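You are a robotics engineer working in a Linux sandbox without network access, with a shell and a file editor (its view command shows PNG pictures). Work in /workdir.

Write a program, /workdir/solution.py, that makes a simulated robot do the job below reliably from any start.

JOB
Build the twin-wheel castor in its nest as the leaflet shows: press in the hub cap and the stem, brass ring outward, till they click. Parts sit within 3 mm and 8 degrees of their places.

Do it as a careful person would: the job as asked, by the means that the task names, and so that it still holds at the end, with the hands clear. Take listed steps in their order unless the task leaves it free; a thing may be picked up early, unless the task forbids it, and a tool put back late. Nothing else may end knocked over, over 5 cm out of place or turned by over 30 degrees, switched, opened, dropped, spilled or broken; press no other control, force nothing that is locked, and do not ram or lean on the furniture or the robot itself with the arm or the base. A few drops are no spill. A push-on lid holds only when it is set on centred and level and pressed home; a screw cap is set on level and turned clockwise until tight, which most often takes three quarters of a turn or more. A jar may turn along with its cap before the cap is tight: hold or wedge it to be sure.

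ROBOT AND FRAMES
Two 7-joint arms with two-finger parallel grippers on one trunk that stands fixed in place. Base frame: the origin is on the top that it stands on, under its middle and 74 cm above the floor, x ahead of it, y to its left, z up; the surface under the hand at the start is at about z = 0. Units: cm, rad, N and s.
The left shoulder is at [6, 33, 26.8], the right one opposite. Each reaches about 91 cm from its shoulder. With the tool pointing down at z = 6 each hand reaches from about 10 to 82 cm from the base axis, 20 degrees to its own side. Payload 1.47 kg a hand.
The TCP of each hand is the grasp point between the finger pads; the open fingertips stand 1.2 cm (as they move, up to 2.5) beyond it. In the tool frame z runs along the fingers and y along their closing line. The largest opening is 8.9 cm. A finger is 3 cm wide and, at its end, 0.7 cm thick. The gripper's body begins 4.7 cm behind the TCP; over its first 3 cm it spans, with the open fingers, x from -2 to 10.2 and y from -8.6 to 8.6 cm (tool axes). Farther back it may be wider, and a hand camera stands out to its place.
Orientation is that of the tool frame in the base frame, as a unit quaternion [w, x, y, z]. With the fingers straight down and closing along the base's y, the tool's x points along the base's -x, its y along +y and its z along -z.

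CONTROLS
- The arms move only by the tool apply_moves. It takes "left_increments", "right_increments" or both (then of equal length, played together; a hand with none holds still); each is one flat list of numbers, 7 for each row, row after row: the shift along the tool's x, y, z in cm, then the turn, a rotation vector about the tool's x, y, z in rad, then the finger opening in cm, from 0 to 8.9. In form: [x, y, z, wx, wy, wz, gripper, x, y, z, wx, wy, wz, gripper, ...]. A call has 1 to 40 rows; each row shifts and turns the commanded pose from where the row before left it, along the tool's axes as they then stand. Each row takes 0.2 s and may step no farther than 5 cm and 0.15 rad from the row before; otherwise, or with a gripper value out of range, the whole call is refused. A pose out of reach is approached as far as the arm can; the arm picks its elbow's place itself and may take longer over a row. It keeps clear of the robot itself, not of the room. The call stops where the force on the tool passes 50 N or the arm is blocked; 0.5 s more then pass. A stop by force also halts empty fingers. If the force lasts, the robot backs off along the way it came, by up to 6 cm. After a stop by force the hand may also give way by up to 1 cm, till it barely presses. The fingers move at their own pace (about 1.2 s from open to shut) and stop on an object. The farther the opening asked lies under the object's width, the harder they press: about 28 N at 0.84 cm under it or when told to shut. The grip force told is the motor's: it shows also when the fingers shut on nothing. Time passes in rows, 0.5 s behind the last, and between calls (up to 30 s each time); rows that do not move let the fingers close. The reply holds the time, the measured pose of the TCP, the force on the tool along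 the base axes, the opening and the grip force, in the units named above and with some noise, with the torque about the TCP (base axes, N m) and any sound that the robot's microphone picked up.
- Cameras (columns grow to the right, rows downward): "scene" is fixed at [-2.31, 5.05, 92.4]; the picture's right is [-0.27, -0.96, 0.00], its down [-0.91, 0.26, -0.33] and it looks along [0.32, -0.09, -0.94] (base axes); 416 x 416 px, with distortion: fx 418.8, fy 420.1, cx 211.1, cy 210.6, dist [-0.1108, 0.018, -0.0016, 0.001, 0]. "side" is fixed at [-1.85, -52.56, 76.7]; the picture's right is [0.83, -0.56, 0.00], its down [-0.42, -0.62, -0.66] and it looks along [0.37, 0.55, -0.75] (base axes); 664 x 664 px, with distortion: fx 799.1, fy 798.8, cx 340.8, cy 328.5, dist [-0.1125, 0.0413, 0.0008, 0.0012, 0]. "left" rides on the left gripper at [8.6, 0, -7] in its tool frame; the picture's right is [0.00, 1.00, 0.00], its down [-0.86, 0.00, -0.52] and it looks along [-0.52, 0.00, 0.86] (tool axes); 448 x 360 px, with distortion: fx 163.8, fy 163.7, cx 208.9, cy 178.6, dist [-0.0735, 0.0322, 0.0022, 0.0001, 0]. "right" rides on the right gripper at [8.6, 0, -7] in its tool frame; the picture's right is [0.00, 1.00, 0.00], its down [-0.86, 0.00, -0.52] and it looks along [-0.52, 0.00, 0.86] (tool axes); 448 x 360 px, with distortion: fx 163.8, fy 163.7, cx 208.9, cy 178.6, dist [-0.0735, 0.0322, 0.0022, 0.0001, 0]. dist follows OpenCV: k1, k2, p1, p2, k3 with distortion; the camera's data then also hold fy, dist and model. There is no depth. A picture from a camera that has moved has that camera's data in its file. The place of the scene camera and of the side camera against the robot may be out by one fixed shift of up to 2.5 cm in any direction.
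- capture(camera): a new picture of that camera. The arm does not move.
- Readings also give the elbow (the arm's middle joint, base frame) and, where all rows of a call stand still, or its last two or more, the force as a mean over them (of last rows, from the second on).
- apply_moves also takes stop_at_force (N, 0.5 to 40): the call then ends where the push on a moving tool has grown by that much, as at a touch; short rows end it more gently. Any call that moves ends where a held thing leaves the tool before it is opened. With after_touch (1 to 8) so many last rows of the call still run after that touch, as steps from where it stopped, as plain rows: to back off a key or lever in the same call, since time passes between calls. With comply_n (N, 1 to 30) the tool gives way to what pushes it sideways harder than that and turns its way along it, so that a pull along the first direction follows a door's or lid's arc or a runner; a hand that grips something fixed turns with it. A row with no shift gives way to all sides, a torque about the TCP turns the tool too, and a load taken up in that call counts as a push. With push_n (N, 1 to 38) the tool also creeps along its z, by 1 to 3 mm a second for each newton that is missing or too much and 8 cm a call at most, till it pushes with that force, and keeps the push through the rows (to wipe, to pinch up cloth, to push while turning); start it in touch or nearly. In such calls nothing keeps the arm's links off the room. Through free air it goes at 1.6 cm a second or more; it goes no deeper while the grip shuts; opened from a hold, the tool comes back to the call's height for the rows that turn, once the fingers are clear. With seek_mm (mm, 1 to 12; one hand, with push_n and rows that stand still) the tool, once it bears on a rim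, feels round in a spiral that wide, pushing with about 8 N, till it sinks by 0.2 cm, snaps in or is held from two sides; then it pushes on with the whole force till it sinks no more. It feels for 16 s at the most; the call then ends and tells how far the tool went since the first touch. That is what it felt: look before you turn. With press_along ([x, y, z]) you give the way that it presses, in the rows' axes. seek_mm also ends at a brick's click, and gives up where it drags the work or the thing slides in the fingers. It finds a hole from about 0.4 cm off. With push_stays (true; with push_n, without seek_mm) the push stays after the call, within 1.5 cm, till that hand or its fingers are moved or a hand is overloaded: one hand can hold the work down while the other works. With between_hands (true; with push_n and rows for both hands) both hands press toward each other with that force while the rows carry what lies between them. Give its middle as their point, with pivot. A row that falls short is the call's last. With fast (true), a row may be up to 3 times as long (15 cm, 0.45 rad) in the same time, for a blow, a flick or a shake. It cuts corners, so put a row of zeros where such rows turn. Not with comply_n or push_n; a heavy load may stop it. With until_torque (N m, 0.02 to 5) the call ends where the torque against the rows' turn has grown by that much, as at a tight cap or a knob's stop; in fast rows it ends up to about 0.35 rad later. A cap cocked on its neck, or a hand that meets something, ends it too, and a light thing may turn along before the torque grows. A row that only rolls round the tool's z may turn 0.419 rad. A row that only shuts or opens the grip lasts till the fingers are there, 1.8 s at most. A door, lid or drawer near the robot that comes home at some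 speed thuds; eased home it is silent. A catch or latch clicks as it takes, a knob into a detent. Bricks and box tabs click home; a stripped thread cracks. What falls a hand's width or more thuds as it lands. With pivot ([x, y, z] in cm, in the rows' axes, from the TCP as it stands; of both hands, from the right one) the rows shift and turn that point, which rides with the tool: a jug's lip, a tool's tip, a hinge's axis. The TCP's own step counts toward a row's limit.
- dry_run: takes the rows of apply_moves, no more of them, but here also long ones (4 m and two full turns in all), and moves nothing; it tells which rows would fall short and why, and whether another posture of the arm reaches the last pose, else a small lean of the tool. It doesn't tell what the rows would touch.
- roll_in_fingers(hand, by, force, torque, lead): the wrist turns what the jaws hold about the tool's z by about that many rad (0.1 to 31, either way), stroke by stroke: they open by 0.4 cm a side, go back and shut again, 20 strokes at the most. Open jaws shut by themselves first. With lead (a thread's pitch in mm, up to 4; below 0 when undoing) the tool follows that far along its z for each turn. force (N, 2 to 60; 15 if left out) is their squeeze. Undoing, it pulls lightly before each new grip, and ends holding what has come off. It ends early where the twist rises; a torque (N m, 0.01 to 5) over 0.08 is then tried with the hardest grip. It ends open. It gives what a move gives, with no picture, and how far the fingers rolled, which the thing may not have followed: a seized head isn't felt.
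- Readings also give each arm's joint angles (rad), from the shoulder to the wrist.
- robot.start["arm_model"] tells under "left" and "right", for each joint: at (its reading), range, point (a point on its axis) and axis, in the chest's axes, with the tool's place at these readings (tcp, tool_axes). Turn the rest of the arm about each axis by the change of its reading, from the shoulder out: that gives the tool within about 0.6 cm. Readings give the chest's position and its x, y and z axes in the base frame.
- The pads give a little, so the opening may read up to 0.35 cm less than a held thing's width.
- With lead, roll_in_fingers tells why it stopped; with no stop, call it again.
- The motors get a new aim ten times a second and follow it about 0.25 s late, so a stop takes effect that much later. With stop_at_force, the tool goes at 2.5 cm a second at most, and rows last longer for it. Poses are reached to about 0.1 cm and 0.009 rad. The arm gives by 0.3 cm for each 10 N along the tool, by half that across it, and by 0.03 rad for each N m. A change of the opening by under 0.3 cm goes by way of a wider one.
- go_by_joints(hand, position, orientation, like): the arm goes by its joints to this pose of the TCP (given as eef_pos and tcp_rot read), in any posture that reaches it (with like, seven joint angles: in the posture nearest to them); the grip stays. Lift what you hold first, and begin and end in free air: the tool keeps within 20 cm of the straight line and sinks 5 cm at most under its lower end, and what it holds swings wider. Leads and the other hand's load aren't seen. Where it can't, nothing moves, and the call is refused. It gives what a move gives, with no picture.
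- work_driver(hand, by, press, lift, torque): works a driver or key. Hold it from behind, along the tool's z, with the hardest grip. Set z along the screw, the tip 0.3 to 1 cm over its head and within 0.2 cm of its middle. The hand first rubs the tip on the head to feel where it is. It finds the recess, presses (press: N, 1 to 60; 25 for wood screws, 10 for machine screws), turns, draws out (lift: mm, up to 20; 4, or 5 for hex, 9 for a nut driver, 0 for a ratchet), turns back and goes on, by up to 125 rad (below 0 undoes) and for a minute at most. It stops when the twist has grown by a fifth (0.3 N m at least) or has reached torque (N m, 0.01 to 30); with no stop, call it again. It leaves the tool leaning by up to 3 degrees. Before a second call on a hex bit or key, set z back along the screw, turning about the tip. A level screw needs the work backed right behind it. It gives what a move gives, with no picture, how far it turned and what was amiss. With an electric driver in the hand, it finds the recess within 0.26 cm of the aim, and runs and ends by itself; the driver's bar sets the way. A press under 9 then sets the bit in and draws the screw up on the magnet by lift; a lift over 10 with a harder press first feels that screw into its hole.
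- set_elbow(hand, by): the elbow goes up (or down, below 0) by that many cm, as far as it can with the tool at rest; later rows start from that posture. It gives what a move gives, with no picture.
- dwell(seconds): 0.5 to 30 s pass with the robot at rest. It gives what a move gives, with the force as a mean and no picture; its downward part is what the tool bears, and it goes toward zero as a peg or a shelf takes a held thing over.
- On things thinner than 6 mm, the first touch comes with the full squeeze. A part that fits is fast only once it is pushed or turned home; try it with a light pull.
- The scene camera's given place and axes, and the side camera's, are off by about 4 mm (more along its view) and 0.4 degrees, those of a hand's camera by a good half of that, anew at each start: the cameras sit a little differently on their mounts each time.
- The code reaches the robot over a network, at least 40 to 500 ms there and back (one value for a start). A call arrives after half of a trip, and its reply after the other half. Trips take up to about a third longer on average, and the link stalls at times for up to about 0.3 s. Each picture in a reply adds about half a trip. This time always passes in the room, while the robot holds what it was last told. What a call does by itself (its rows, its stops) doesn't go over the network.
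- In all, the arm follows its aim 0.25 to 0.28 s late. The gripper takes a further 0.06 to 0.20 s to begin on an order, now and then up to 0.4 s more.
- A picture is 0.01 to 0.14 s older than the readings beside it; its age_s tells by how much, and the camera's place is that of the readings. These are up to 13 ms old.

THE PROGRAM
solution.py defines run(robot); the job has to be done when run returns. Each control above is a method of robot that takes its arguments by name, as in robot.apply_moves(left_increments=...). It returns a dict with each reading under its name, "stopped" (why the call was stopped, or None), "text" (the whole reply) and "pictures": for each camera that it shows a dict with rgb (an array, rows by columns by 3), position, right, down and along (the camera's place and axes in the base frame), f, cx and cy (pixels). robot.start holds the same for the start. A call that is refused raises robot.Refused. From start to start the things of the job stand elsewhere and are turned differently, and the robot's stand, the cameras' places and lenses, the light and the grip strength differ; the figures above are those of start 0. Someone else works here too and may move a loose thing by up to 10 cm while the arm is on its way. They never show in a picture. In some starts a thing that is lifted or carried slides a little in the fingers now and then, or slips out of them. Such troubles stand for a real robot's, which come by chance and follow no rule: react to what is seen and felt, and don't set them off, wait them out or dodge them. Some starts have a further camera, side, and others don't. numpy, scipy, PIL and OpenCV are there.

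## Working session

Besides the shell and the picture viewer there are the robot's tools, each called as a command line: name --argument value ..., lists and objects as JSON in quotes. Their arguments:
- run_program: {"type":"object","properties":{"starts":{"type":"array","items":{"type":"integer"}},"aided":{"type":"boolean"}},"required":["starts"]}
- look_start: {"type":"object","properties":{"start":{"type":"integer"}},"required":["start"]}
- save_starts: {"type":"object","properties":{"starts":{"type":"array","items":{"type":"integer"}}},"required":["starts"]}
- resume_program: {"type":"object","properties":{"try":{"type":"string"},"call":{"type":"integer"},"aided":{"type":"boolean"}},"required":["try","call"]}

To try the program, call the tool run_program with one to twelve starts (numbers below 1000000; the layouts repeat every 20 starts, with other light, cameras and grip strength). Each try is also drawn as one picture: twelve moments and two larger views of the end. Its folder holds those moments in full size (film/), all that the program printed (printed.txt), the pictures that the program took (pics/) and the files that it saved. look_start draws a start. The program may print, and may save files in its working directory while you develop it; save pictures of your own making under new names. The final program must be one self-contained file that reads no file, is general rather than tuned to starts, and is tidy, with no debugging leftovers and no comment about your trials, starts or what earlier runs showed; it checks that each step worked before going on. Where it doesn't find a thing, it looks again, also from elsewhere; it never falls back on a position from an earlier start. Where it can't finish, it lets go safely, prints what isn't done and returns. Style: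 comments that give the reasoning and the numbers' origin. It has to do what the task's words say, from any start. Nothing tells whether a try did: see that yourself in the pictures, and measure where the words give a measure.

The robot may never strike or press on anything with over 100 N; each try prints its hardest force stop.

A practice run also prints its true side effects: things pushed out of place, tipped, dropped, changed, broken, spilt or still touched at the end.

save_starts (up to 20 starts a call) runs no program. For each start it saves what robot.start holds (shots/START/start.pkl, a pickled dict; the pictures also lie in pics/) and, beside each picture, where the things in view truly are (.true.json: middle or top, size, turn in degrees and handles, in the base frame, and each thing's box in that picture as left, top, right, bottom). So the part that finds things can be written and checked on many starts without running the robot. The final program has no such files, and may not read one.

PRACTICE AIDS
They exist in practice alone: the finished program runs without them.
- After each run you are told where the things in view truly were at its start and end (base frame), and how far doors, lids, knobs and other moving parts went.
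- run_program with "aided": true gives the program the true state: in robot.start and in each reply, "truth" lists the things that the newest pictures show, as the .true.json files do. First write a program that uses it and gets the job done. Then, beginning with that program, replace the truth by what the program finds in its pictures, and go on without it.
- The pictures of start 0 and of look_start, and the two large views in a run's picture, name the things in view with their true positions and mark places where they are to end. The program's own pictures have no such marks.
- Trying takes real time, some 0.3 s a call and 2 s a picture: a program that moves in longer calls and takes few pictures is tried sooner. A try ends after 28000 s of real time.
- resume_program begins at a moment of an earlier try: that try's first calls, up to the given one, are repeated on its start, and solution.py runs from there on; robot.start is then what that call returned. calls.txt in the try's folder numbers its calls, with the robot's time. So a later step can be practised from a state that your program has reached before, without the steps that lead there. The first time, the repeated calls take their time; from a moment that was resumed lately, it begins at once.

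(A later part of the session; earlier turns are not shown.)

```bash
        """Poses up, across and down to a goal, at least floor(pose) high and 1 cm clear of everything."""
        if self.working is not arm:
            self.park()
        self.working = arm
        boxes = self.hold.boxes if self.hold else hand_boxes(max(arm.opening, arm.width), min(arm.opening, arm.width))
        obstacles, poses, heights = self.scene.obstacles(), arm.across(goal), []
        for pose in poses:
            z = max(floor(pose), pose.pos[2] + 1.0 - height_of(pose, boxes))
            while z < HIGH and clearance(pose.at_height(z), boxes, obstacles) < 1.0:
                z += 1.0
            heights.append(z)
        # Neighbouring poses count too, and the path goes up and down only once.
        heights = ndimage.maximum_filter1d(np.maximum(heights, [arm.tool.pos[2]] + [0] * (len(poses) - 2) + [goal.pos[2]]), 3)
        heights = np.minimum(np.maximum.accumulate(heights), np.maximum.accumulate(heights[::-1])[::-1])
        return [pose.at_height(z) for pose, z in zip(poses, heights)] + [goal]

    def follow(self, arm, path):
        arm.move(*path)
        if self.hold:
            self.hold.check()
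        if arm.stopped or arm.miss(path[-1])[0] > 1.0:
            raise Trouble(f"the {arm.side} hand didn't get where it was sent")

    def travel(self, arm, goal):
        self.follow(arm, self.path(arm, goal, lambda pose: HOVER))

    def park(self):
        arm, self.working = self.working, None
        if arm:
            arm.fly(tool_pose(28, 42 * arm.sign, HIGH + 1, arm.sign * np.pi / 2), HIGH + 1)

    def rise(self, arm):
        arm.move(arm.tool.at_height(max(HOVER + 1, arm.tool.pos[2])))

    # ---- looking

    def views_from(self, arm, poses):
        """Pictures from those of the poses that the hand can take up."""
        arm.opening, obstacles = WIDEST, self.scene.obstacles()
        for pose in poses:
            if clearance(pose, hand_boxes(WIDEST), obstacles) > 0.8 and arm.reaches(pose):
                self.travel(arm, pose)
                yield arm.look()

    def survey(self):
        """Finds the nest, the leaflet and the parts from above the leaflet's top."""
        for x, y, yaw in ((27, 19, 0.0), (20, 12, 0.0), (30, 24, 0.5), (30, 14, 1.2)):
            for arm in self.arms[::-1]:
                arm.opening = 2.0
                arm.fly(tool_pose(x, 2 + y * arm.sign, HIGH - 1, yaw * arm.sign), HIGH)
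            views = [arm.look() for arm in self.arms]
            nest = max(filter(None, map(find_nest, views)), key=lambda sighting: sighting.quality, default=None)
            leaflet = nest and nest.quality > LEAST_QUALITY[PLATE] and find_leaflet(views, nest.pose)
            if leaflet:
                break
        else:
            raise Trouble("the nest and the leaflet aren't to be found")
        self.scene = Scene(nest.pose, leaflet)
        for view in views:
            self.scene.update(view)
        for self.working in self.arms:
            self.park()

    def calibrate(self, arm):
        """Looks at the plate from four sides and two heights, once for each arm."""
        for first in (0.35, 0.0, 0.7):
            if arm.nest:
                return
            middle = self.scene.nest(PLATE.middle)[:2]
            poses = [tool_pose(*middle, z, arm.sign * (first + quarter * np.pi / 2))
                     for quarter, z in ((0, 17), (0, 10), (1, 10), (2, 17), (2, 10), (3, 10))]
            mount, nest, agreeing = calibrate(list(self.views_from(arm, poses)), self.scene.nest)
            note("calibrated", arm.side, nest.pos[:2].round(2), round(nest.yaw, 4), agreeing)  #DEV
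            if agreeing >= 10:
                arm.mount, arm.nest, self.scene.nest = mount, nest, nest
        if not arm.nest:
            raise Trouble("the screws of the nest's plate can't be made out")

    def inspect(self, arm, shape, spot):
        """The pose of a part that may lie any way up, from four looks round a spot."""
        poses = [tool_pose(*spot[:2], max(HOVER + 1, spot[2] + 8), arm.easy_heading(spot) + side)
                 for side in (-2.2, -0.75, 0.75, 2.2)]
        views = list(self.views_from(arm, poses))
        if len(views) < 3:
            views += self.views_from(arm, [pose.at_height(20) for pose in poses])
        if len(views) < 2:
            return None
        hidden = self.scene.hidden(plate=False) + [part.body for part in self.scene.later_parts()]
        spot = min(colour_spots(views, shape, hidden), key=lambda near: np.linalg.norm(near - spot), default=spot)
        part = any_pose(views, shape, spot, hidden)
        true_stray(part, len(views))  #DEV
        return part if part.quality > 0.5 else None

    def search(self, shape):
        """Looks for a part from one place after another, on the table and on the nest."""
        arm = self.working or self.arms[0]
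        self.calibrate(arm)
        x, y = self.scene.nest.pos[:2]
        for places in ([(x, y, 20, -1.5), (x, y, 20, 1.5), (28, y + 16, HIGH, 0), (28, y - 16, HIGH, 0)],
                       [(30, 32, HIGH, 1.5), (38, 20, HIGH, -1.5), (38, -14, HIGH, 1.5), (30, -30, HIGH, -1.5)],
                       [(x, y, 14, -2.4), (x, y, 14, 0), (x, y, 14, 2.4), (20, 0, 22, 0)]):
            views = list(self.views_from(arm, [tool_pose(*place, arm.easy_heading(place) + side)
                                               for *place, side in places]))
            for view in views:
                self.scene.update(view)
            later = self.scene.later_parts()
            spots = [part.middle for part in self.scene.sightings(shape) if part not in later][:1]
            spots += colour_spots(views, shape, self.scene.hidden(plate=False) + [part.body for part in later])
            note("spots", np.round(spots, 1).tolist())  #DEV
            for spot in spots[:3]:
                part = self.inspect(arm, shape, spot)
                if part:
                    return part
        raise Trouble(f"the {shape.name} isn't to be found")

    # ---- taking a part and setting it down

    def take(self, part, plan, tolerance):
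        arm, above = plan.arm, plan.tool.moved(3.0 * UP)
        arm.opening = plan.opening
        self.scene.forget(part)
        self.travel(arm, above)
        arm.grip(plan.opening)
        arm.settle(above, 0.12)
        arm.move(plan.tool, step=0.3, guard=5)
        if arm.stopped:
            raise Trouble(f"the fingers met something beside the {part.shape.name}")
        arm.settle(plan.tool, 0.1)
        arm.grip(0)
        if arm.width < 0.5 or abs(arm.width - plan.grip.width) > tolerance:
            raise Trouble(f"the fingers shut at {arm.width} cm, not on the {part.shape.name}")
        self.hold = Hold(arm, part)

    def let_go(self, by=1.2):
        arm, self.hold = self.hold.arm, None
        arm.grip(arm.width + by)
        self.rise(arm)

    def lifted(self, height):
        """The floor for a path that keeps the held part's lowest point at a height."""
        return lambda pose: pose.pos[2] + height - pose(self.hold.pose(self.hold.shape.body))[:, 2].min()

    def set_down(self, pitch=0.0):
        """Sets the held part on a free spot of the table, pitched by that much; returns the spot."""
        hold, arm = self.hold, self.hold.arm
        obstacles, tries = self.scene.obstacles(), 0
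        for spot, side in product(self.scene.free_spots(hold.place.pos), (0, 1.2, -1.2, 1.9, -1.9)):
            tool = tool_pose(0, 0, 0, arm.easy_heading(spot) + side, arm.tool.lean + pitch)
            tool = tool.moved(spot - (tool @ hold.pose)(hold.shape.middle))
            tool = tool.at_height(self.lifted(-0.3)(tool))
            tool = tool.moved(max(0.15 - height_of(tool, hand_boxes(hold.width)), 0) * UP)
            # The wrist's links, 25 cm behind the TCP, reach out 12 cm.
            wrist = np.linalg.norm(obstacles - tool([0, 0, -25]), axis=1).min()
            if wrist > 13 and clearance(tool, hand_boxes(WIDEST), obstacles) > 1.0 and arm.reaches(tool):
                break
        else:
            raise Trouble(f"there is no room to set the {hold.shape.name} down")
        self.follow(arm, self.path(arm, tool.moved(CARRY * UP), self.lifted(CARRY)))
        arm.move(tool, step=0.15, guard=3)
        note("set down", spot, "lean", round(arm.tool.lean, 2), "z", arm.tool.pos[2], "low", hold.place(hold.shape.body)[:, 2].min().round(2), bool(arm.stopped))  #DEV
        self.let_go(by=3.0)
        return spot

    def move_away(self, part, plan, pitch=0.0):
        """Lifts a part out of wherever it lies and sets it on the open table."""
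        note("move away", part.shape.name, plan.arm.side, "lean", round(plan.tool.lean, 2), "pitch", round(pitch, 2), "w", round(plan.grip.width, 1))  #DEV
        self.take(part, plan, tolerance=WIDEST)
        arm = plan.arm
        arm.move(arm.tool.moved(2.0 * UP), step=0.3, guard=6)
        if arm.stopped and not self.hold.lost:
            self.let_go()
            raise Trouble(f"the {part.shape.name} is caught on something")
        return self.set_down(pitch)

    def retrieve(self, shape):
        """Finds a part that has fallen or is missing, and leaves it right way up on the table."""
        part = self.search(shape)
        for _ in range(6):
            later = self.scene.later_parts()
            self.scene.loose = [other for other in self.scene.loose if other in later or
                                (other.shape is not shape and not other.overlaps(part))] + [part]
            tilt, heading = tilt_of(part)
            if tilt < 0.2 and part.middle[2] < shape.middle[2] + 0.35:
                return part
            # A pin topples from a small tilt; the flat parts fall back on their face from 50 degrees.
            pitch = 0.0 if shape is STEM or tilt < (0.25 if shape is PIN else 0.9) else min(tilt - 0.1, 1.95)
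            any_way = heading + np.radians(np.arange(0, 360, 30))
            yaws = [heading] if tilt < 2.8 or shape is FORK else any_way
            leans = [lean for lean in (-0.3, -0.45, -0.6) if lean + pitch <= MOST_LEAN + 0.01]
            plan = pitch and reachable(plans(self.scene, self.arms, part, rough_grips(part, yaws), leans))
            for yaws in ([heading, heading + np.pi], any_way):
                if not plan:
                    pitch = 0.0
                    plan = reachable(plans(self.scene, self.arms, part, rough_grips(part, yaws), lifts=(0, 0.25, 0.5)))
            if not plan:
                raise Trouble(f"there is no room to take the fallen {shape.name}")
            spot = self.move_away(part, plan, pitch)
            self.calibrate(plan.arm)
            part = self.inspect(plan.arm, shape, spot + shape.middle[2] * UP) or self.search(shape)
        raise Trouble(f"the {shape.name} won't lie right way up")

    def make_room(self, part):
        """Moves a part that can't be taken by its proper grip, or else one of its neighbours."""
        for other in sorted(self.scene.loose, key=lambda other: np.linalg.norm(other.middle - part.middle)):
            if np.linalg.norm(other.middle - part.middle) < 9:
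                grips = [placed(other, grip) for grip in [other.shape.grip] + other.shape.spare_grips]
                plan = reachable(plans(self.scene, self.arms, other, grips, lifts=(0, 0.25)))
                if plan:
                    self.move_away(other, plan)
                    break
        raise Trouble(f"there was no room to take the {part.shape.name}")

    def fetch(self, part):
        """Looks at a part from just above and takes it by its proper grip."""
        shape = part.shape

        def proper(arms):
            return reachable(plans(self.scene, arms, part, [placed(part, shape.grip)]))

        plan = proper(self.arms)
        if plan:
            arm, over = plan.arm, plan.tool.at_height(HOVER)
        else:
            arm = min(self.arms, key=lambda arm: np.linalg.norm(arm.shoulder - part.middle[:2]))
            over = tool_pose(*part.middle[:2], 20, arm.easy_heading(part.middle))
        self.calibrate(arm)
        arm.opening = plan.opening if plan else WIDEST
        self.travel(arm, over)
        self.scene.forget(part)
        seen = [new for new in self.scene.update(arm.look()) if new.shape is shape and new.overlaps(part)]
        if not seen:
            raise Trouble(f"the {shape.name} isn't where it was seen")
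        part = seen[0]
        self.take(part, proper([arm]) or self.make_room(part), tolerance=0.3)
        self.hold.measure(shape.grip)

    # ---- putting it in

    def bring(self, step, place, strict):
        """Carries the held part low over the table, then up and over the work."""
        hold, arm = self.hold, self.hold.arm

        def near(pose):
            return np.linalg.norm(((pose @ hold.pose).pos - arm.nest.pos)[:2]) < 9

        def floor(pose):
            return self.lifted(PIN_TIP + 1.6 if near(pose) and step.shape not in (PIN, STEM) else CARRY)(pose)

        if step.shape not in (PIN, STEM):
            # A flat part that has slid would hang low enough to knock the pin over.
            path = self.path(arm, hold.tool_for(place), floor)
            self.follow(arm, path[:max(1, [near(pose) for pose in path].index(True))])
            if not hold.sits_square() and strict:
                raise Trouble(f"the {step.shape.name} has slid in the fingers")
        self.follow(arm, self.path(arm, hold.tool_for(place), floor))

    def insert(self, step, strict):
        """Moves the held part in till it rests on its seat or is ready to be pressed home.

        The joints move in steps of about 0.1 cm at the tool, more than the pocket and the cradle
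        allow.  So a part that lands on a rim is lifted off it and tried again a little aside.
        """
        hold, arm = self.hold, self.hold.arm
        across = np.array([(1.0, 0.0, 0.0), np.cross(step.way, (1.0, 0.0, 0.0))])

        def at(short, aside=(0, 0)):
            return arm.nest @ step.seat.moved(aside @ across - short * step.way)

        outside = at(step.entry + 1.3)
        self.bring(step, outside.moved(1.5 * UP) if step.shape in (PIN, STEM) else outside, strict)
        arm.move(hold.tool_for(outside), hold.tool_for(at(step.entry + 0.35)), step=0.3, guard=3)
        if not arm.stopped:
            arm.settle(hold.tool_for(at(step.entry + 0.35)), 0.07)
        for hop in range(1, 11):
            aside = 0.05 * np.sqrt(hop - 1) * np.array([np.cos(2.4 * hop), np.sin(2.4 * hop)])
            if hop > 1:
                arm.move(hold.tool_for(at(short + 0.25, aside)), step=0.3)
            arm.move(hold.tool_for(at(0.5 if step.shape is STEM else -0.3, aside)), step=0.1, guard=3)
            note("hop", hop - 1, ((arm.nest.inv @ hold.place).pos - step.seat.pos).round(2), arm.force, bool(arm.stopped))  #DEV
            hold.check()
            short = (step.seat.pos - (arm.nest.inv @ hold.place).pos) @ step.way
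            if short < step.slack:
                return
        # A part that has slid down in the fingers is home this early too; the next check tells.
        if short > 1.2:
            arm.move(hold.tool_for(at(max(short, step.entry) + 1.3)), step=0.3)
            raise Trouble(f"the {step.shape.name} stopped {short:.1f} cm short of its seat")

    def press(self, step):
        """Pushes on in small steps till the part clicks, which takes about 10 N; then takes the load off."""
        arm = self.hold.arm
        way, start = arm.nest.rot @ step.way, arm.tool
        for _ in range(16):
            arm.play([[*(0.06 * way) @ arm.tool.rot, 0, 0, 0, arm.opening]] * 2)
            push = -arm.force @ way
            if "snap" in arm.text: note("snap at", round(push, 1), ((arm.nest.inv @ self.hold.place).pos).round(2))  #DEV
            if push > (12 if arm.clicked else 25) or arm.stopped:
                break
        if not arm.clicked:
            arm.move(start.moved(-(step.entry + 1.0) * way), step=0.3)
            raise Trouble(f"the {step.shape.name} didn't click")
        # The arm gives by 0.03 cm for each N.
        arm.play([[*(-0.03 * max(push, 0) * way) @ arm.tool.rot, 0, 0, 0, arm.opening]])
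        arm.aim = arm.tool

    def seated(self, step):
        """Whether a picture from above the nest shows the step's part at its seat."""
        arm = self.working
        self.calibrate(arm)
        seat = arm.nest @ step.seat
        for side in (0.0, 1.2):
            view = next(self.views_from(arm, [tool_pose(*seat.pos[:2], HOVER + 1, arm.sign * (np.pi / 2 + side))]), None)
            if view:
                off, agreement = fit(view, step.shape, lambda off: seat.moved([*off, 0]), (0, 0), (0.3, 0.3))
                note("seated", step.shape.name, off.round(2), round(agreement, 2))  #DEV
                if agreement > 0.4 and np.linalg.norm(off) < 0.2:
                    return True
        return False

    def build(self, step, doubtful, strict):
        sightings = self.scene.sightings(step.shape)
        self.fetch(sightings[0] if sightings and not doubtful else self.retrieve(step.shape))
        self.hold.arm.clicked = False
        self.insert(step, strict)
        if step.shape in (CAP, STEM):
            self.press(step)
        self.let_go()
        if step.shape not in (CAP, STEM) and not self.seated(step):
            raise Trouble(f"the {step.shape.name} isn't in its seat")

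    def recover(self):
        """Empties the hand and looks at what lies about it."""
        if self.hold and not self.hold.lost:
            self.set_down()
        self.hold, arm = None, self.working
        if arm:
            arm.grip(max(arm.width + 0.6, 2.0))
            self.rise(arm)
            self.scene.update(arm.look())

    def do(self, step):
        doubtful = False
        for attempt in range(8):
            try:
                if attempt:
                    self.recover()
                    if doubtful and step.shape not in (CAP, STEM) and self.seated(step):
                        return True
                self.build(step, doubtful, strict=attempt < 3)
                return True
            except Trouble as trouble:
                print(trouble)
                note("TROUBLE", trouble)  #DEV
                doubtful = attempt >= 2 or "slipped" in str(trouble) or "seat" in str(trouble)
        return False

    def run(self):
        self.survey()
        for step in STEPS:
            tag(step.shape.name)  #DEV
            if not self.do(step):
                return
            self.scene.done += 1
        self.park()
        print("done")
E
python3 - <<'E'
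p='/workdir/src/e_arm.py'; s=open(p).read()
a=s.index("    def route(self"); 
s=s[:a]+'''    def easy_heading(self, spot):
        """The tool's heading over a spot that leaves the last joint near its middle."""
        return np.arctan2(*(self.shoulder - spot[:2])[::-1])

    def across(self, goal):
        """Poses a row apart on the straight way to a goal, turning as the last joint allows."""
        start, swing = self.tool, self.swing_to(goal)[0]
        count = int(max(np.linalg.norm(goal.pos - start.pos) / 3.3, np.hypot(swing, goal.lean - start.lean) / 0.13))
        return [tool_pose(*start.pos + t * (goal.pos - start.pos), start.yaw + t * swing,
                          start.lean + t * (goal.lean - start.lean)) for t in np.linspace(0, 1, count + 2)]

    def fly(self, goal, height):
        """Goes up to a height, across, and down to the goal."""
        self.move(*[pose.at_height(max(height, pose.pos[2])) for pose in self.across(goal)], goal)

    def reaches(self, goal):
        """Asks the robot whether it can come down on a pose from above."""
        if abs(self.swing_to(goal)[1]) > 2.9:
            return False
        path = [pose.at_height(max(20.0, goal.pos[2])) for pose in self.across(goal)]
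        rows = self.rows(path[::3] + path[-1:] + [goal.moved(4 * UP), goal], 60.0, 1.0)
        reply = self.robot.dry_run(**{f"{self.side}_increments": [float(n) for row in rows for n in row]})
        return not any("fall short" in key for key in reply)
'''
s=s.replace('''        self.stopped, self.text = reply["stopped"], reply["text"]
''','''        self.stopped, self.text = reply["stopped"], reply["text"]
        self.clicked |= "snap" in self.text
''').replace('''        self.opening = WIDEST
''','''        self.opening, self.clicked = WIDEST, False
''')
open(p,'w').write(s)
p='/workdir/src/a_head.py'; s=open(p).read()
s=s.replace('''    @property
    def inv(self):''','''    def at_height(self, z):
        return Pose((*self.pos[:2], z), self.rot)

    @property
    def inv(self):''')
open(p,'w').write(s)
p='/workdir/dev/main.py'; s=open(p).read()
s=s.replace("hold.arm.tool@hold.taken","hold.place")
s+='''def true_stray(part,n):
    T=[t for t in (REC.truth or []) if t['name']==TRUE_NAMES[part.shape]]
    m=part.pose(TRUE_MID[part.shape]); t=min(T,key=lambda t:np.linalg.norm(t['centre']-m),default=None)
    note('stray',part.shape.name,'v',len(REC.views)-n,n,'q',round(part.quality,2),m.round(1),'tilt',round(np.degrees(tilt_of(part)[0])),'true',t and (t['centre'],t['tilt']))
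'''
open(p,'w').write(s)
E
cat > dev/drop.py <<'E'

# dev only: lets each part fall once, at a random place on the way or over the nest
_ins = Job.insert; _dropped = set()
def insert(self, step, strict):
    k = self.scene.done
    if k not in _dropped and k in DROP:
        _dropped.add(k); hold, arm = self.hold, self.hold.arm
        rng = np.random.default_rng(int(abs(REC.start['left_eef_pos'][0]) * 1000) + k + SEED)
        a = rng.uniform(0, 6.28); r = rng.uniform(*RADIUS)
        place = arm.nest @ Pose((r * np.cos(a), r * np.sin(a) - (4 if step.shape is STEM else 0), 8.3 if step.shape not in (PIN,) else 6.0))
        self.follow(arm, self.path(arm, hold.tool_for(place) @ Pose(rot=turn([0, rng.uniform(-1, 1) * LEAN, 0])), self.lifted(8.3)))
        note('DROP', step.shape.name, place.pos.round(1)); arm.grip(arm.width + 2); arm.grip(0); hold.check()
    return _ins(self, step, strict)
Job.insert = insert
DROP, SEED, RADIUS, LEAN = range(6), 0, (1, 8), 0.35
E
cat dev/main.py dev/drop.py > dev/x9.py; dev/mk.sh main.py; cd dev; python3 -c "from lib import *"
```

```text
Traceback (most recent call last):
  File "<string>", line 1, in <module>
    from lib import *
  File "/workdir/dev/lib.py", line 7, in <module>
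    exec(compile(src,'src','exec'),globals())
    ~~~~^^^^^^^^^^^^^^^^^^^^^^^^^^^^^^^^^^^^^
  File "src", line 249, in <module>
  File "src", line 256, in Fork
NameError: name 'outline' is not defined
```

run_program --starts '[3,6,9]' --aided true

```text
start 3: the program crashed; ended at 0 s after 0 calls; force stops 0; side effects: none; picture: runs/021_start3/film.png
truly, at the start (base frame, cm): axle pin middle [20.7, 18.6, 3.0], turned 61.0 degrees; tyred wheel middle [41.0, 4.7, 0.8], turned 147.0 degrees; tyred wheel middle [21.5, 6.8, 0.8], turned -139.0 degrees; castor fork middle [38.7, 22.2, 0.9], turned 74.0 degrees; hub cap middle [38.9, -16.0, 0.6], turned 51.0 degrees; castor stem middle [37.4, -6.3, 0.7], turned -43.0 degrees; leaflet middle [56.3, 11.9, 13.3], turned -91.0 degrees
truly, at the end (base frame, cm): axle pin middle [20.7, 18.6, 3.0], turned 61.0 degrees; tyred wheel middle [41.0, 4.7, 0.8], turned 147.0 degrees; tyred wheel middle [21.5, 6.8, 0.8], turned -139.0 degrees; castor fork middle [38.7, 22.2, 0.9], turned 74.0 degrees; hub cap middle [38.9, -16.0, 0.6], turned 51.0 degrees; castor stem middle [37.4, -6.3, 0.7], turned -43.0 degrees; leaflet middle [56.3, 11.9, 13.3], turned -91.0 degrees
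Traceback (most recent call last):
  File "solution.py", line 249, in <module>
    class Fork:
  File "solution.py", line 256, in Fork
    marks = [Mark("black", at_height((outline[0] - 0.1 * outline[1])[first::4], z)) for first, z in ((0, 0.1), (2, 1.7))]
                                      ^^^^^^^
NameError: name 'outline' is not defined

start 6: the program crashed; ended at 0 s after 0 calls; force stops 0; side effects: none; picture: runs/021_start6/film.png
truly, at the start (base frame, cm): axle pin middle [19.3, 11.6, 3.0], turned -122.0 degrees; tyred wheel middle [25.8, 15.5, 0.8], turned -2.0 degrees; tyred wheel middle [23.3, -4.6, 0.8], turned -89.0 degrees; castor fork middle [24.6, 30.6, 0.9], turned 110.0 degrees; hub cap middle [36.5, 3.8, 0.6], turned -60.0 degrees; castor stem middle [35.5, -4.5, 0.7], turned 24.0 degrees; leaflet middle [58.0, 7.6, 13.3], turned -78.0 degrees
truly, at the end (base frame, cm): axle pin middle [19.3, 11.6, 3.0], turned -122.0 degrees; tyred wheel middle [25.8, 15.5, 0.8], turned -2.0 degrees; tyred wheel middle [23.3, -4.6, 0.8], turned -89.0 degrees; castor fork middle [24.6, 30.6, 0.9], turned 110.0 degrees; hub cap middle [36.5, 3.8, 0.6], turned -60.0 degrees; castor stem middle [35.5, -4.5, 0.7], turned 24.0 degrees; leaflet middle [58.0, 7.6, 13.3], turned -78.0 degrees
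Traceback (most recent call last):
  File "solution.py", line 249, in <module>
    class Fork:
  File "solution.py", line 256, in Fork
    marks = [Mark("black", at_height((outline[0] - 0.1 * outline[1])[first::4], z)) for first, z in ((0, 0.1), (2, 1.7))]
                                      ^^^^^^^
NameError: name 'outline' is not defined

start 9: the program crashed; ended at 0 s after 0 calls; force stops 0; side effects: none; picture: runs/021_start9/film.png
truly, at the start (base frame, cm): axle pin middle [23.7, 5.3, 3.0], turned -81.0 degrees; tyred wheel middle [19.0, 19.9, 0.8], turned 21.0 degrees; tyred wheel middle [25.2, -3.0, 0.8], turned -131.0 degrees; castor fork middle [28.5, 22.3, 0.9], turned 135.0 degrees; hub cap middle [35.4, -26.3, 0.6], turned 81.0 degrees; castor stem middle [25.8, -15.3, 0.7], turned -32.0 degrees; leaflet middle [53.6, -2.4, 13.3], turned -74.0 degrees
truly, at the end (base frame, cm): axle pin middle [23.7, 5.3, 3.0], turned -81.0 degrees; tyred wheel middle [19.0, 19.9, 0.8], turned 21.0 degrees; tyred wheel middle [25.2, -3.0, 0.8], turned -131.0 degrees; castor fork middle [28.5, 22.3, 0.9], turned 135.0 degrees; hub cap middle [35.4, -26.3, 0.6], turned 81.0 degrees; castor stem middle [25.8, -15.3, 0.7], turned -32.0 degrees; leaflet middle [53.6, -2.4, 13.3], turned -74.0 degrees
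Traceback (most recent call last):
  File "solution.py", line 249, in <module>
    class Fork:
  File "solution.py", line 256, in Fork
    marks = [Mark("black", at_height((outline[0] - 0.1 * outline[1])[first::4], z)) for first, z in ((0, 0.1), (2, 1.7))]
                                      ^^^^^^^
NameError: name 'outline' is not defined
```

```bash
cd /workdir; ls; ls src dev; wc -l src/*; cat dev/mk.sh; cat src/a_head.py src/b_shapes.py
```

```text
dev
ov.py
ov2.py
pics
runs
shots
solution.py
src
start0
v
dev:
ba0.py
ba1.py
base0.py
corr0r.npy
drop.py
exp1.py
exp2.py
exp3.py
exp4.py
geo.py
inhand.sh
lib.py
main.py
mk.sh
notes.sh
rec.py
sheet.py
show.py
t_bias.py
t_blue.py
t_c.py
t_cradle.py
t_cue.py
t_f.py
t_hand.py
t_mask.py
t_sag.py
t_survey.py
t_tr.py
x1.py
x2.py
x3.py
x4.py
x5.py
x6.py
x7.py
x8.py
x9.py

src:
a_head.py
b_shapes.py
c_view.py
d_find.py
e_arm.py
f_calib.py
g_scene.py
h_grasp.py
i_job.py
  146 src/a_head.py
  185 src/b_shapes.py
  200 src/c_view.py
  232 src/d_find.py
  130 src/e_arm.py
   53 src/f_calib.py
   82 src/g_scene.py
  133 src/h_grasp.py
  384 src/i_job.py
 1545 total
#!/bin/sh
# dev build: sources + recorder + an experiment
cd /workdir; cat src/[a-y]_*.py dev/rec.py dev/$1 > solution.py; python3 -c "import ast;ast.parse(open('solution.py').read())"
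"""Builds the twin-wheel castor in its nest, in the leaflet's order:
axle pin, wheel, fork, wheel, hub cap, stem.

Units are cm, rad and N.  Everything is found with the two hand cameras.  The
nest's plate serves as the pattern on which each camera's mount is calibrated;
the parts are located by fitting their known outlines to the edges in a picture,
on the table and again in the fingers just before they go in.
"""
from collections import namedtuple
from itertools import product

import cv2
import numpy as np
from scipy import ndimage
from scipy.optimize import least_squares
from scipy.spatial import cKDTree
from scipy.spatial.transform import Rotation


# ------------------------------------------------------------------ geometry

def turn(vector):
    return Rotation.from_rotvec(vector).as_matrix()


def turn_of(matrix):
    return Rotation.from_matrix(matrix).as_rotvec()


def wrap(angle):
    return (angle + np.pi) % (2 * np.pi) - np.pi


def unit(vectors):
    return vectors / np.maximum(np.linalg.norm(vectors, axis=-1, keepdims=True), 1e-9)


class Pose:
    """A rigid placement: pose(points) maps points, a @ b chains two placements."""

    def __init__(self, pos=(0, 0, 0), rot=None):
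        self.pos = np.array(pos, float)
        self.rot = np.eye(3) if rot is None else rot

    @staticmethod
    def flat(x, y, yaw=0.0, z=0.0):
        c, s = np.cos(yaw), np.sin(yaw)
        return Pose((x, y, z), np.array([[c, -s, 0], [s, c, 0], [0, 0, 1]]))

    @staticmethod
    def nudge(six):
        return Pose(six[:3], turn(six[3:]))

    def __call__(self, points):
        return np.asarray(points, float) @ self.rot.T + self.pos

    def __matmul__(self, other):
        return Pose(self(other.pos), self.rot @ other.rot)

    def moved(self, shift):
        return Pose(self.pos + shift, self.rot)

    def at_height(self, z):
        return Pose((*self.pos[:2], z), self.rot)

    @property
    def inv(self):
        return Pose(-self.rot.T @ self.pos, self.rot.T)

    @property
    def yaw(self):
        """Heading of the y axis, which stays level when a tool or a held part is pitched."""
        return np.arctan2(-self.rot[0, 1], self.rot[1, 1])

    @property
    def lean(self):
        """Of a tool pose: how far it is pitched from pointing down, positive with the camera raised."""
        return np.arctan2(self.rot[2, 0], -self.rot[2, 2])


UP = np.array([0.0, 0.0, 1.0])
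POINTING_DOWN = Pose(rot=np.diag([-1.0, 1.0, -1.0]))


def tool_pose(x, y, z, yaw, lean=0.0):
    """Fingers down; at yaw 0 they close along y and the camera is on the robot's side."""
    return Pose.flat(x, y, yaw, z) @ POINTING_DOWN @ Pose(rot=turn([0, lean, 0]))


def rounded_outline(corners, radii, spacing):
    """Points and outward normals round a counter-clockwise polygon with rounded corners."""
    corners = np.array(corners, float)
    line = []
    for i, (corner, radius) in enumerate(zip(corners, radii)):
        back, ahead = unit(corners[i - 1] - corner), unit(corners[(i + 1) % len(corners)] - corner)
        half = np.arccos(back @ ahead) / 2
        centre = corner + unit(back + ahead) * radius / np.sin(half)
        first, last = (corner + side * radius / np.tan(half) - centre for side in (back, ahead))
        line += [centre + radius * unit(first + t * (last - first)) for t in np.linspace(0, 1, 9)]
    line = np.array(line + line[:1])
    run = np.r_[0, np.cumsum(np.linalg.norm(np.diff(line, axis=0), axis=1))]

    def at(distance):
        return np.stack([np.interp(distance % run[-1], run, line[:, k]) for k in (0, 1)], 1)

    marks = np.linspace(0, run[-1], int(run[-1] / spacing), endpoint=False)
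    along = unit(at(marks + 0.02) - at(marks - 0.02))
    return at(marks), np.stack([along[:, 1], -along[:, 0]], 1)


def circle(radius, count):
    angles = np.linspace(0, 2 * np.pi, count, endpoint=False)
    normals = np.stack([np.cos(angles), np.sin(angles)], 1)
    return radius * normals, normals


def at_height(points, z):
    return np.c_[points, np.broadcast_to(z, len(points))]


def patch(x0, x1, y0, y1, z, spacing=0.3):
    """A level rectangle as a grid of points."""
    x, y = np.meshgrid(np.linspace(x0, x1, int((x1 - x0) / spacing) + 2),
                       np.linspace(y0, y1, int((y1 - y0) / spacing) + 2))
    return at_height(np.c_[x.ravel(), y.ravel()], z)


def filled(outline, z):
    """An outline that is star-shaped about its mean, as points all over its top."""
    middle = outline.mean(0)
    return at_height(np.vstack([middle + k * (outline - middle) for k in (1, 0.7, 0.35)]), z)


def column(x, y, radius, top):
    """An upright cylinder as rings of points."""
    return np.vstack([at_height(circle(radius, 40)[0] + [x, y], z) for z in np.linspace(0, top, 12)])


def block(x0, x1, y0, y1, top):
    """An upright box as layers of points."""
    return np.vstack([patch(x0, x1, y0, y1, z, 0.45) for z in np.linspace(0, top, 6)])


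def solid(outline, height):
    """Both faces of an upright prism as points."""
    return np.vstack([filled(outline, 0.0), filled(outline, height)])

# -------------------------------------------------------------------- shapes
# Sizes were measured in calibrated close-ups.  Each shape has its own frame,
# which in the finished castor is turned like the nest's.  The nest's frame has
# its origin on the table under the pocket, the post on +y, the cradle on -y.

PLATE_TOP = 1.2
PLATE_MIDDLE = np.array([0.4, -0.4])
PLATE_HALF = np.array([4.8, 6.6])
SCREWS = at_height(PLATE_MIDDLE + np.array([[1, 1], [1, -1], [-1, -1], [-1, 1]]) * [3.74, 5.46], PLATE_TOP)
POST = (-1.2, 1.2, 2.7, 3.95, PLATE_TOP + 4.0)          # x from, x to, y from, y to, top
CRADLE = (-0.15, 3.75, -4.3, -3.3, PLATE_TOP + 2.4)

PIN_LENGTH, PIN_HEAD, PIN_RADIUS = 5.9, 0.4, 0.4
WHEEL_HEIGHT, FORK_HEIGHT, CAP_HEIGHT = 1.5, 1.8, 1.1
STEM_HALF, STEM_RADIUS, STEM_AXIS = 2.25, 0.55, 0.7      # it lies on a flat of its collar
COLLAR_HALF, RING_AT, RING_HALF = 0.3, -1.53, 0.15
SOCKET_X, SOCKET_Y = 1.8, -4.4                           # the socket's mouth in the fork's frame

LEAFLET_WIDTH, LEAFLET_HEIGHT, LEAFLET_RUN, LEAFLET_DEPTH = 42.0, 26.5, 14.0, 19.3

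# What rises from the inside of an edge to its outside, as weights on red, green and blue.
LIGHTER = np.array([0.25, 0.5, 0.25])
GREENER = np.array([-1.5, 3.0, -1.5])
LESS_BLUE = np.array([0.7, 0.3, -1.0])
LESS_BRASS = np.array([-1.2, -0.3, 1.5])


# How the fingers take a part: the point between the pads, the part's width there, the tool's
# headings for the left arm and the right (None: any), and how far off the pads' middle the point may be.
Grip = namedtuple("Grip", "at width headings play")
ACROSS, LENGTHWISE = (np.pi / 2, -np.pi / 2), (0.0, np.pi)

# Points of a part that show a cue in any pose, or only where they face the camera.
Mark = namedtuple("Mark", "cue points facing", defaults=[None])


class Edges:
    """Points on a shape's visible edges, with their tangents and outward directions."""

    def __init__(self, points, tangents, outward, colour, rim):
        self.points, self.tangents, self.outward = points, tangents, outward
        self.colour = np.broadcast_to(colour, points.shape)
        self.rim = np.broadcast_to(rim, len(points))     # part of the outer silhouette?

    def __add__(self, other):
        return Edges(*(np.concatenate([mine, getattr(other, name)]) for name, mine in vars(self).items()))

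    def only(self, chosen):
        return Edges(*(values[chosen] for values in vars(self).values()))


def level_edge(outline, z, colour, rim=False):
    points, normals = outline
    return Edges(at_height(points, z), at_height(normals[:, ::-1] * [-1, 1], 0.0),
                 at_height(normals, 0.0), colour, rim)


def silhouette(outline, profile, eye, colour):
    """Silhouette of an upright prism whose wall follows (inset, height) pairs, seen from eye."""
    points, normals = outline
    inset, height = np.array(profile).T
    out = np.sum((points - eye[:2]) * normals, 1)[:, None] - inset
    level = np.argmax(out / np.maximum(eye[2] - height, 0.1), axis=1)
    return level_edge((points - inset[level, None] * normals, normals), height[level], colour, True)


def filleted(height, foot, top):
    """The wall profile of a prism whose lower and upper edges are rounded by these radii."""
    angles = np.linspace(0, np.pi / 2, 5)
    return ([(foot * (1 - np.sin(a)), foot * (1 - np.cos(a))) for a in angles]
            + [(top * (1 - np.cos(a)), height - top * (1 - np.sin(a))) for a in angles])


class Plate:
    name, cue, yaws = "nest", "grey", np.radians(np.arange(-30, 31, 3))
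    outline = rounded_outline(PLATE_MIDDLE + np.array([[1, -1], [1, 1], [-1, 1], [-1, -1]]) * PLATE_HALF,
                              [0.6] * 4, 0.6)
    middle, radius = np.r_[PLATE_MIDDLE, 0.6], 8.0
    body = np.vstack([patch(*(PLATE_MIDDLE[0] + PLATE_HALF[0] * np.array([-1, 1])),
                            *(PLATE_MIDDLE[1] + PLATE_HALF[1] * np.array([-1, 1])), PLATE_TOP, 0.45),
                      block(*POST), block(*CRADLE)])

    def edges(self, eye):
        return silhouette(self.outline, filleted(PLATE_TOP, 0.0, 0.08), eye, GREENER)


class Wheel:
    name, cue, yaws = "wheel", "dark", [0.0]
    outline = circle(2.5, 48)
    middle, radius, body = np.array([0, 0, 0.75]), 2.5, solid(outline[0], WHEEL_HEIGHT)
    grip, spare_grips = Grip((0, 0, 0.7), 5.0, None, 0.9), []
    marks = [Mark("black", at_height(circle(1.9, 14)[0], WHEEL_HEIGHT), UP),
             Mark("black", at_height(circle(1.9, 14)[0], 0.0), -UP),
             Mark("dark", at_height(circle(2.4, 14)[0], np.tile([0.2, 1.3], 7)))]

    def edges(self, eye):
        # The black hub inside the grey tyre gives the sharpest circle.
        return (silhouette(self.outline, filleted(WHEEL_HEIGHT, 0.25, 0.25), eye, GREENER)
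                + level_edge(circle(2.05, 64), WHEEL_HEIGHT, LIGHTER))


class Fork:
    name, cue, yaws = "fork", "dark", np.radians(np.arange(0, 360, 8))
    outline = rounded_outline([(2.9, -4.4), (2.9, 0.35), (1.0, 1.85), (-1.9, 1.85), (-1.9, -1.0),
                               (0.75, -2.8), (0.75, -4.4)], [0.1, 0.7, 0.7, 0.7, 0.7, 0.05, 0.1], 0.3)
    middle, radius, body = np.array([0.7, -0.9, 0.9]), 3.0, solid(outline[0], FORK_HEIGHT)
    grip = Grip((0.5, -0.3, 0.7), 4.8, ACROSS, 0.9)      # on its two parallel sides
    spare_grips = [Grip((0.8, -1.28, 0.7), 6.25, LENGTHWISE, 0.5), Grip((1.82, -4.4, 0.7), 2.15, ACROSS, 0.0)]
    marks = [Mark("black", at_height((outline[0] - 0.1 * outline[1])[first::4], z)) for first, z in ((0, 0.1), (2, 1.7))]

    def edges(self, eye):
        return (silhouette(self.outline, filleted(FORK_HEIGHT, 0.08, 0.08), eye, LIGHTER)
                + level_edge(circle(0.43, 20), FORK_HEIGHT, LIGHTER))


class Cap:
    name, cue, yaws = "hub cap", "blue", [0.0]
    outline = circle(1.2, 40)
    middle, radius, body = np.array([0, 0, 0.55]), 1.2, solid(outline[0], CAP_HEIGHT)
    grip, spare_grips = Grip((0, 0, 0.65), 2.4, None, 1.0), []
    marks = [Mark("blue", at_height(circle(1.1, 12)[0], z)) for z in (0.1, 0.9)]
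    marks += [Mark("blue", at_height(circle(0.15, 3)[0], CAP_HEIGHT), UP),
              Mark("thin", at_height(circle(0.15, 3)[0], 0.0), -UP)]        # its bore

    def edges(self, eye):
        return silhouette(self.outline, filleted(CAP_HEIGHT, 0.05, 0.25), eye, LESS_BLUE)


class Pin:
    name, cue, yaws = "axle pin", "blue", [0.0]
    outline = circle(1.2, 40)
    middle, radius = np.array([0, 0, 0.2]), 1.2
    body = np.vstack([solid(outline[0], PIN_HEAD), column(0, 0, PIN_RADIUS, PIN_LENGTH)[::5]])
    grip, spare_grips = Grip((0, 0, 3.85), 0.8, None, 0.9), []          # the upper 2.5 cm of the shank
    marks = [Mark("blue", at_height(circle(1.05, 16)[0], np.tile([0.1, 0.3], 8))),
             Mark("thin", np.linspace((0, 0, 1.5), (0, 0, 5.7), 12))]

    def edges(self, eye):
        # The head's wall is dark; the blue ends at the foot of its rounded edge.
        rim = level_edge(self.outline, PIN_HEAD - 0.1, LESS_BLUE, True)
        # Leave out the stretch of the head that the shank hides.
        sight = eye - rim.points
        t = np.clip(-np.sum(rim.points[:, :2] * sight[:, :2], 1) / np.sum(sight[:, :2] ** 2, 1),
                    0, PIN_LENGTH / abs(eye[2]))
        return rim.only(np.linalg.norm(rim.points[:, :2] + t[:, None] * sight[:, :2], axis=1) > PIN_RADIUS + 0.15)


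class Stem:
    """Lies along y, the plain end on +y and the brass ring on -y; the origin is under the collar."""
    name, cue, yaws = "stem", "grey", np.radians(np.arange(0, 360, 8))
    middle, radius = np.array([0, 0, STEM_AXIS]), 1.6
    body = np.vstack([patch(-half, half, -length, length, STEM_AXIS + side * height) for side in (1, -1) for
                      half, length, height in ((STEM_RADIUS, STEM_HALF, STEM_RADIUS), (0.8, COLLAR_HALF, STEM_AXIS))])
    grip = Grip((0, -1.9, 0.65), 1.1, ACROSS, 0.0)       # the ring end, the pads' edges just behind the collar
    spare_grips = [Grip((0, y, 0.65), 1.1, ACROSS, 0.0) for y in (1.9, 2.9, -2.9)]
    spare_grips += [Grip((0, 0, 0.65), 2 * STEM_HALF, LENGTHWISE, 1.0)]
    marks = [Mark("brass", np.array([(0, RING_AT, STEM_AXIS)])),
             Mark("thin", np.linspace((0, -2.1, STEM_AXIS), (0, 2.1, STEM_AXIS), 12))]

    def edges(self, eye):
        axis = np.array([0.0, 1.0, 0.0])
        facing = unit((eye - self.middle) * [1, 0, 1])
        side = np.cross(axis, facing)

        def arc(y, radius, angles, outward, colour, rim):
            radial = np.outer(np.cos(angles), facing) + np.outer(np.sin(angles), side)
            return Edges(self.middle + y * axis + radius * radial, np.cross(axis, radial),
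                         np.tile(outward * axis, (len(angles), 1)), colour, rim)

        stations = np.r_[np.linspace(-1.9, -0.6, 7), np.linspace(0.6, 1.8, 7)]
        edges = arc(RING_AT + RING_HALF, STEM_RADIUS, np.linspace(-1, 1, 7), 1, LESS_BRASS, False)
        edges += arc(RING_AT - RING_HALF, STEM_RADIUS, np.linspace(-1, 1, 7), -1, LESS_BRASS, False)
        for sign in (1, -1):
            edges += Edges(self.middle + np.outer(stations, axis) + sign * STEM_RADIUS * side,
                           np.tile(axis, (len(stations), 1)), np.tile(sign * side, (len(stations), 1)),
                           GREENER, True)
            # The silhouette of an end is its upper rim, or its lower one where the end face shows.
            lower = np.pi if sign * eye[1] > STEM_HALF else 0.0
            edges += arc(sign * STEM_HALF, 0.38, lower + np.linspace(-0.8, 0.8, 5), sign, GREENER, True)
        return edges


PLATE, WHEEL, FORK, CAP, PIN, STEM = Plate(), Wheel(), Fork(), Cap(), Pin(), Stem()
```

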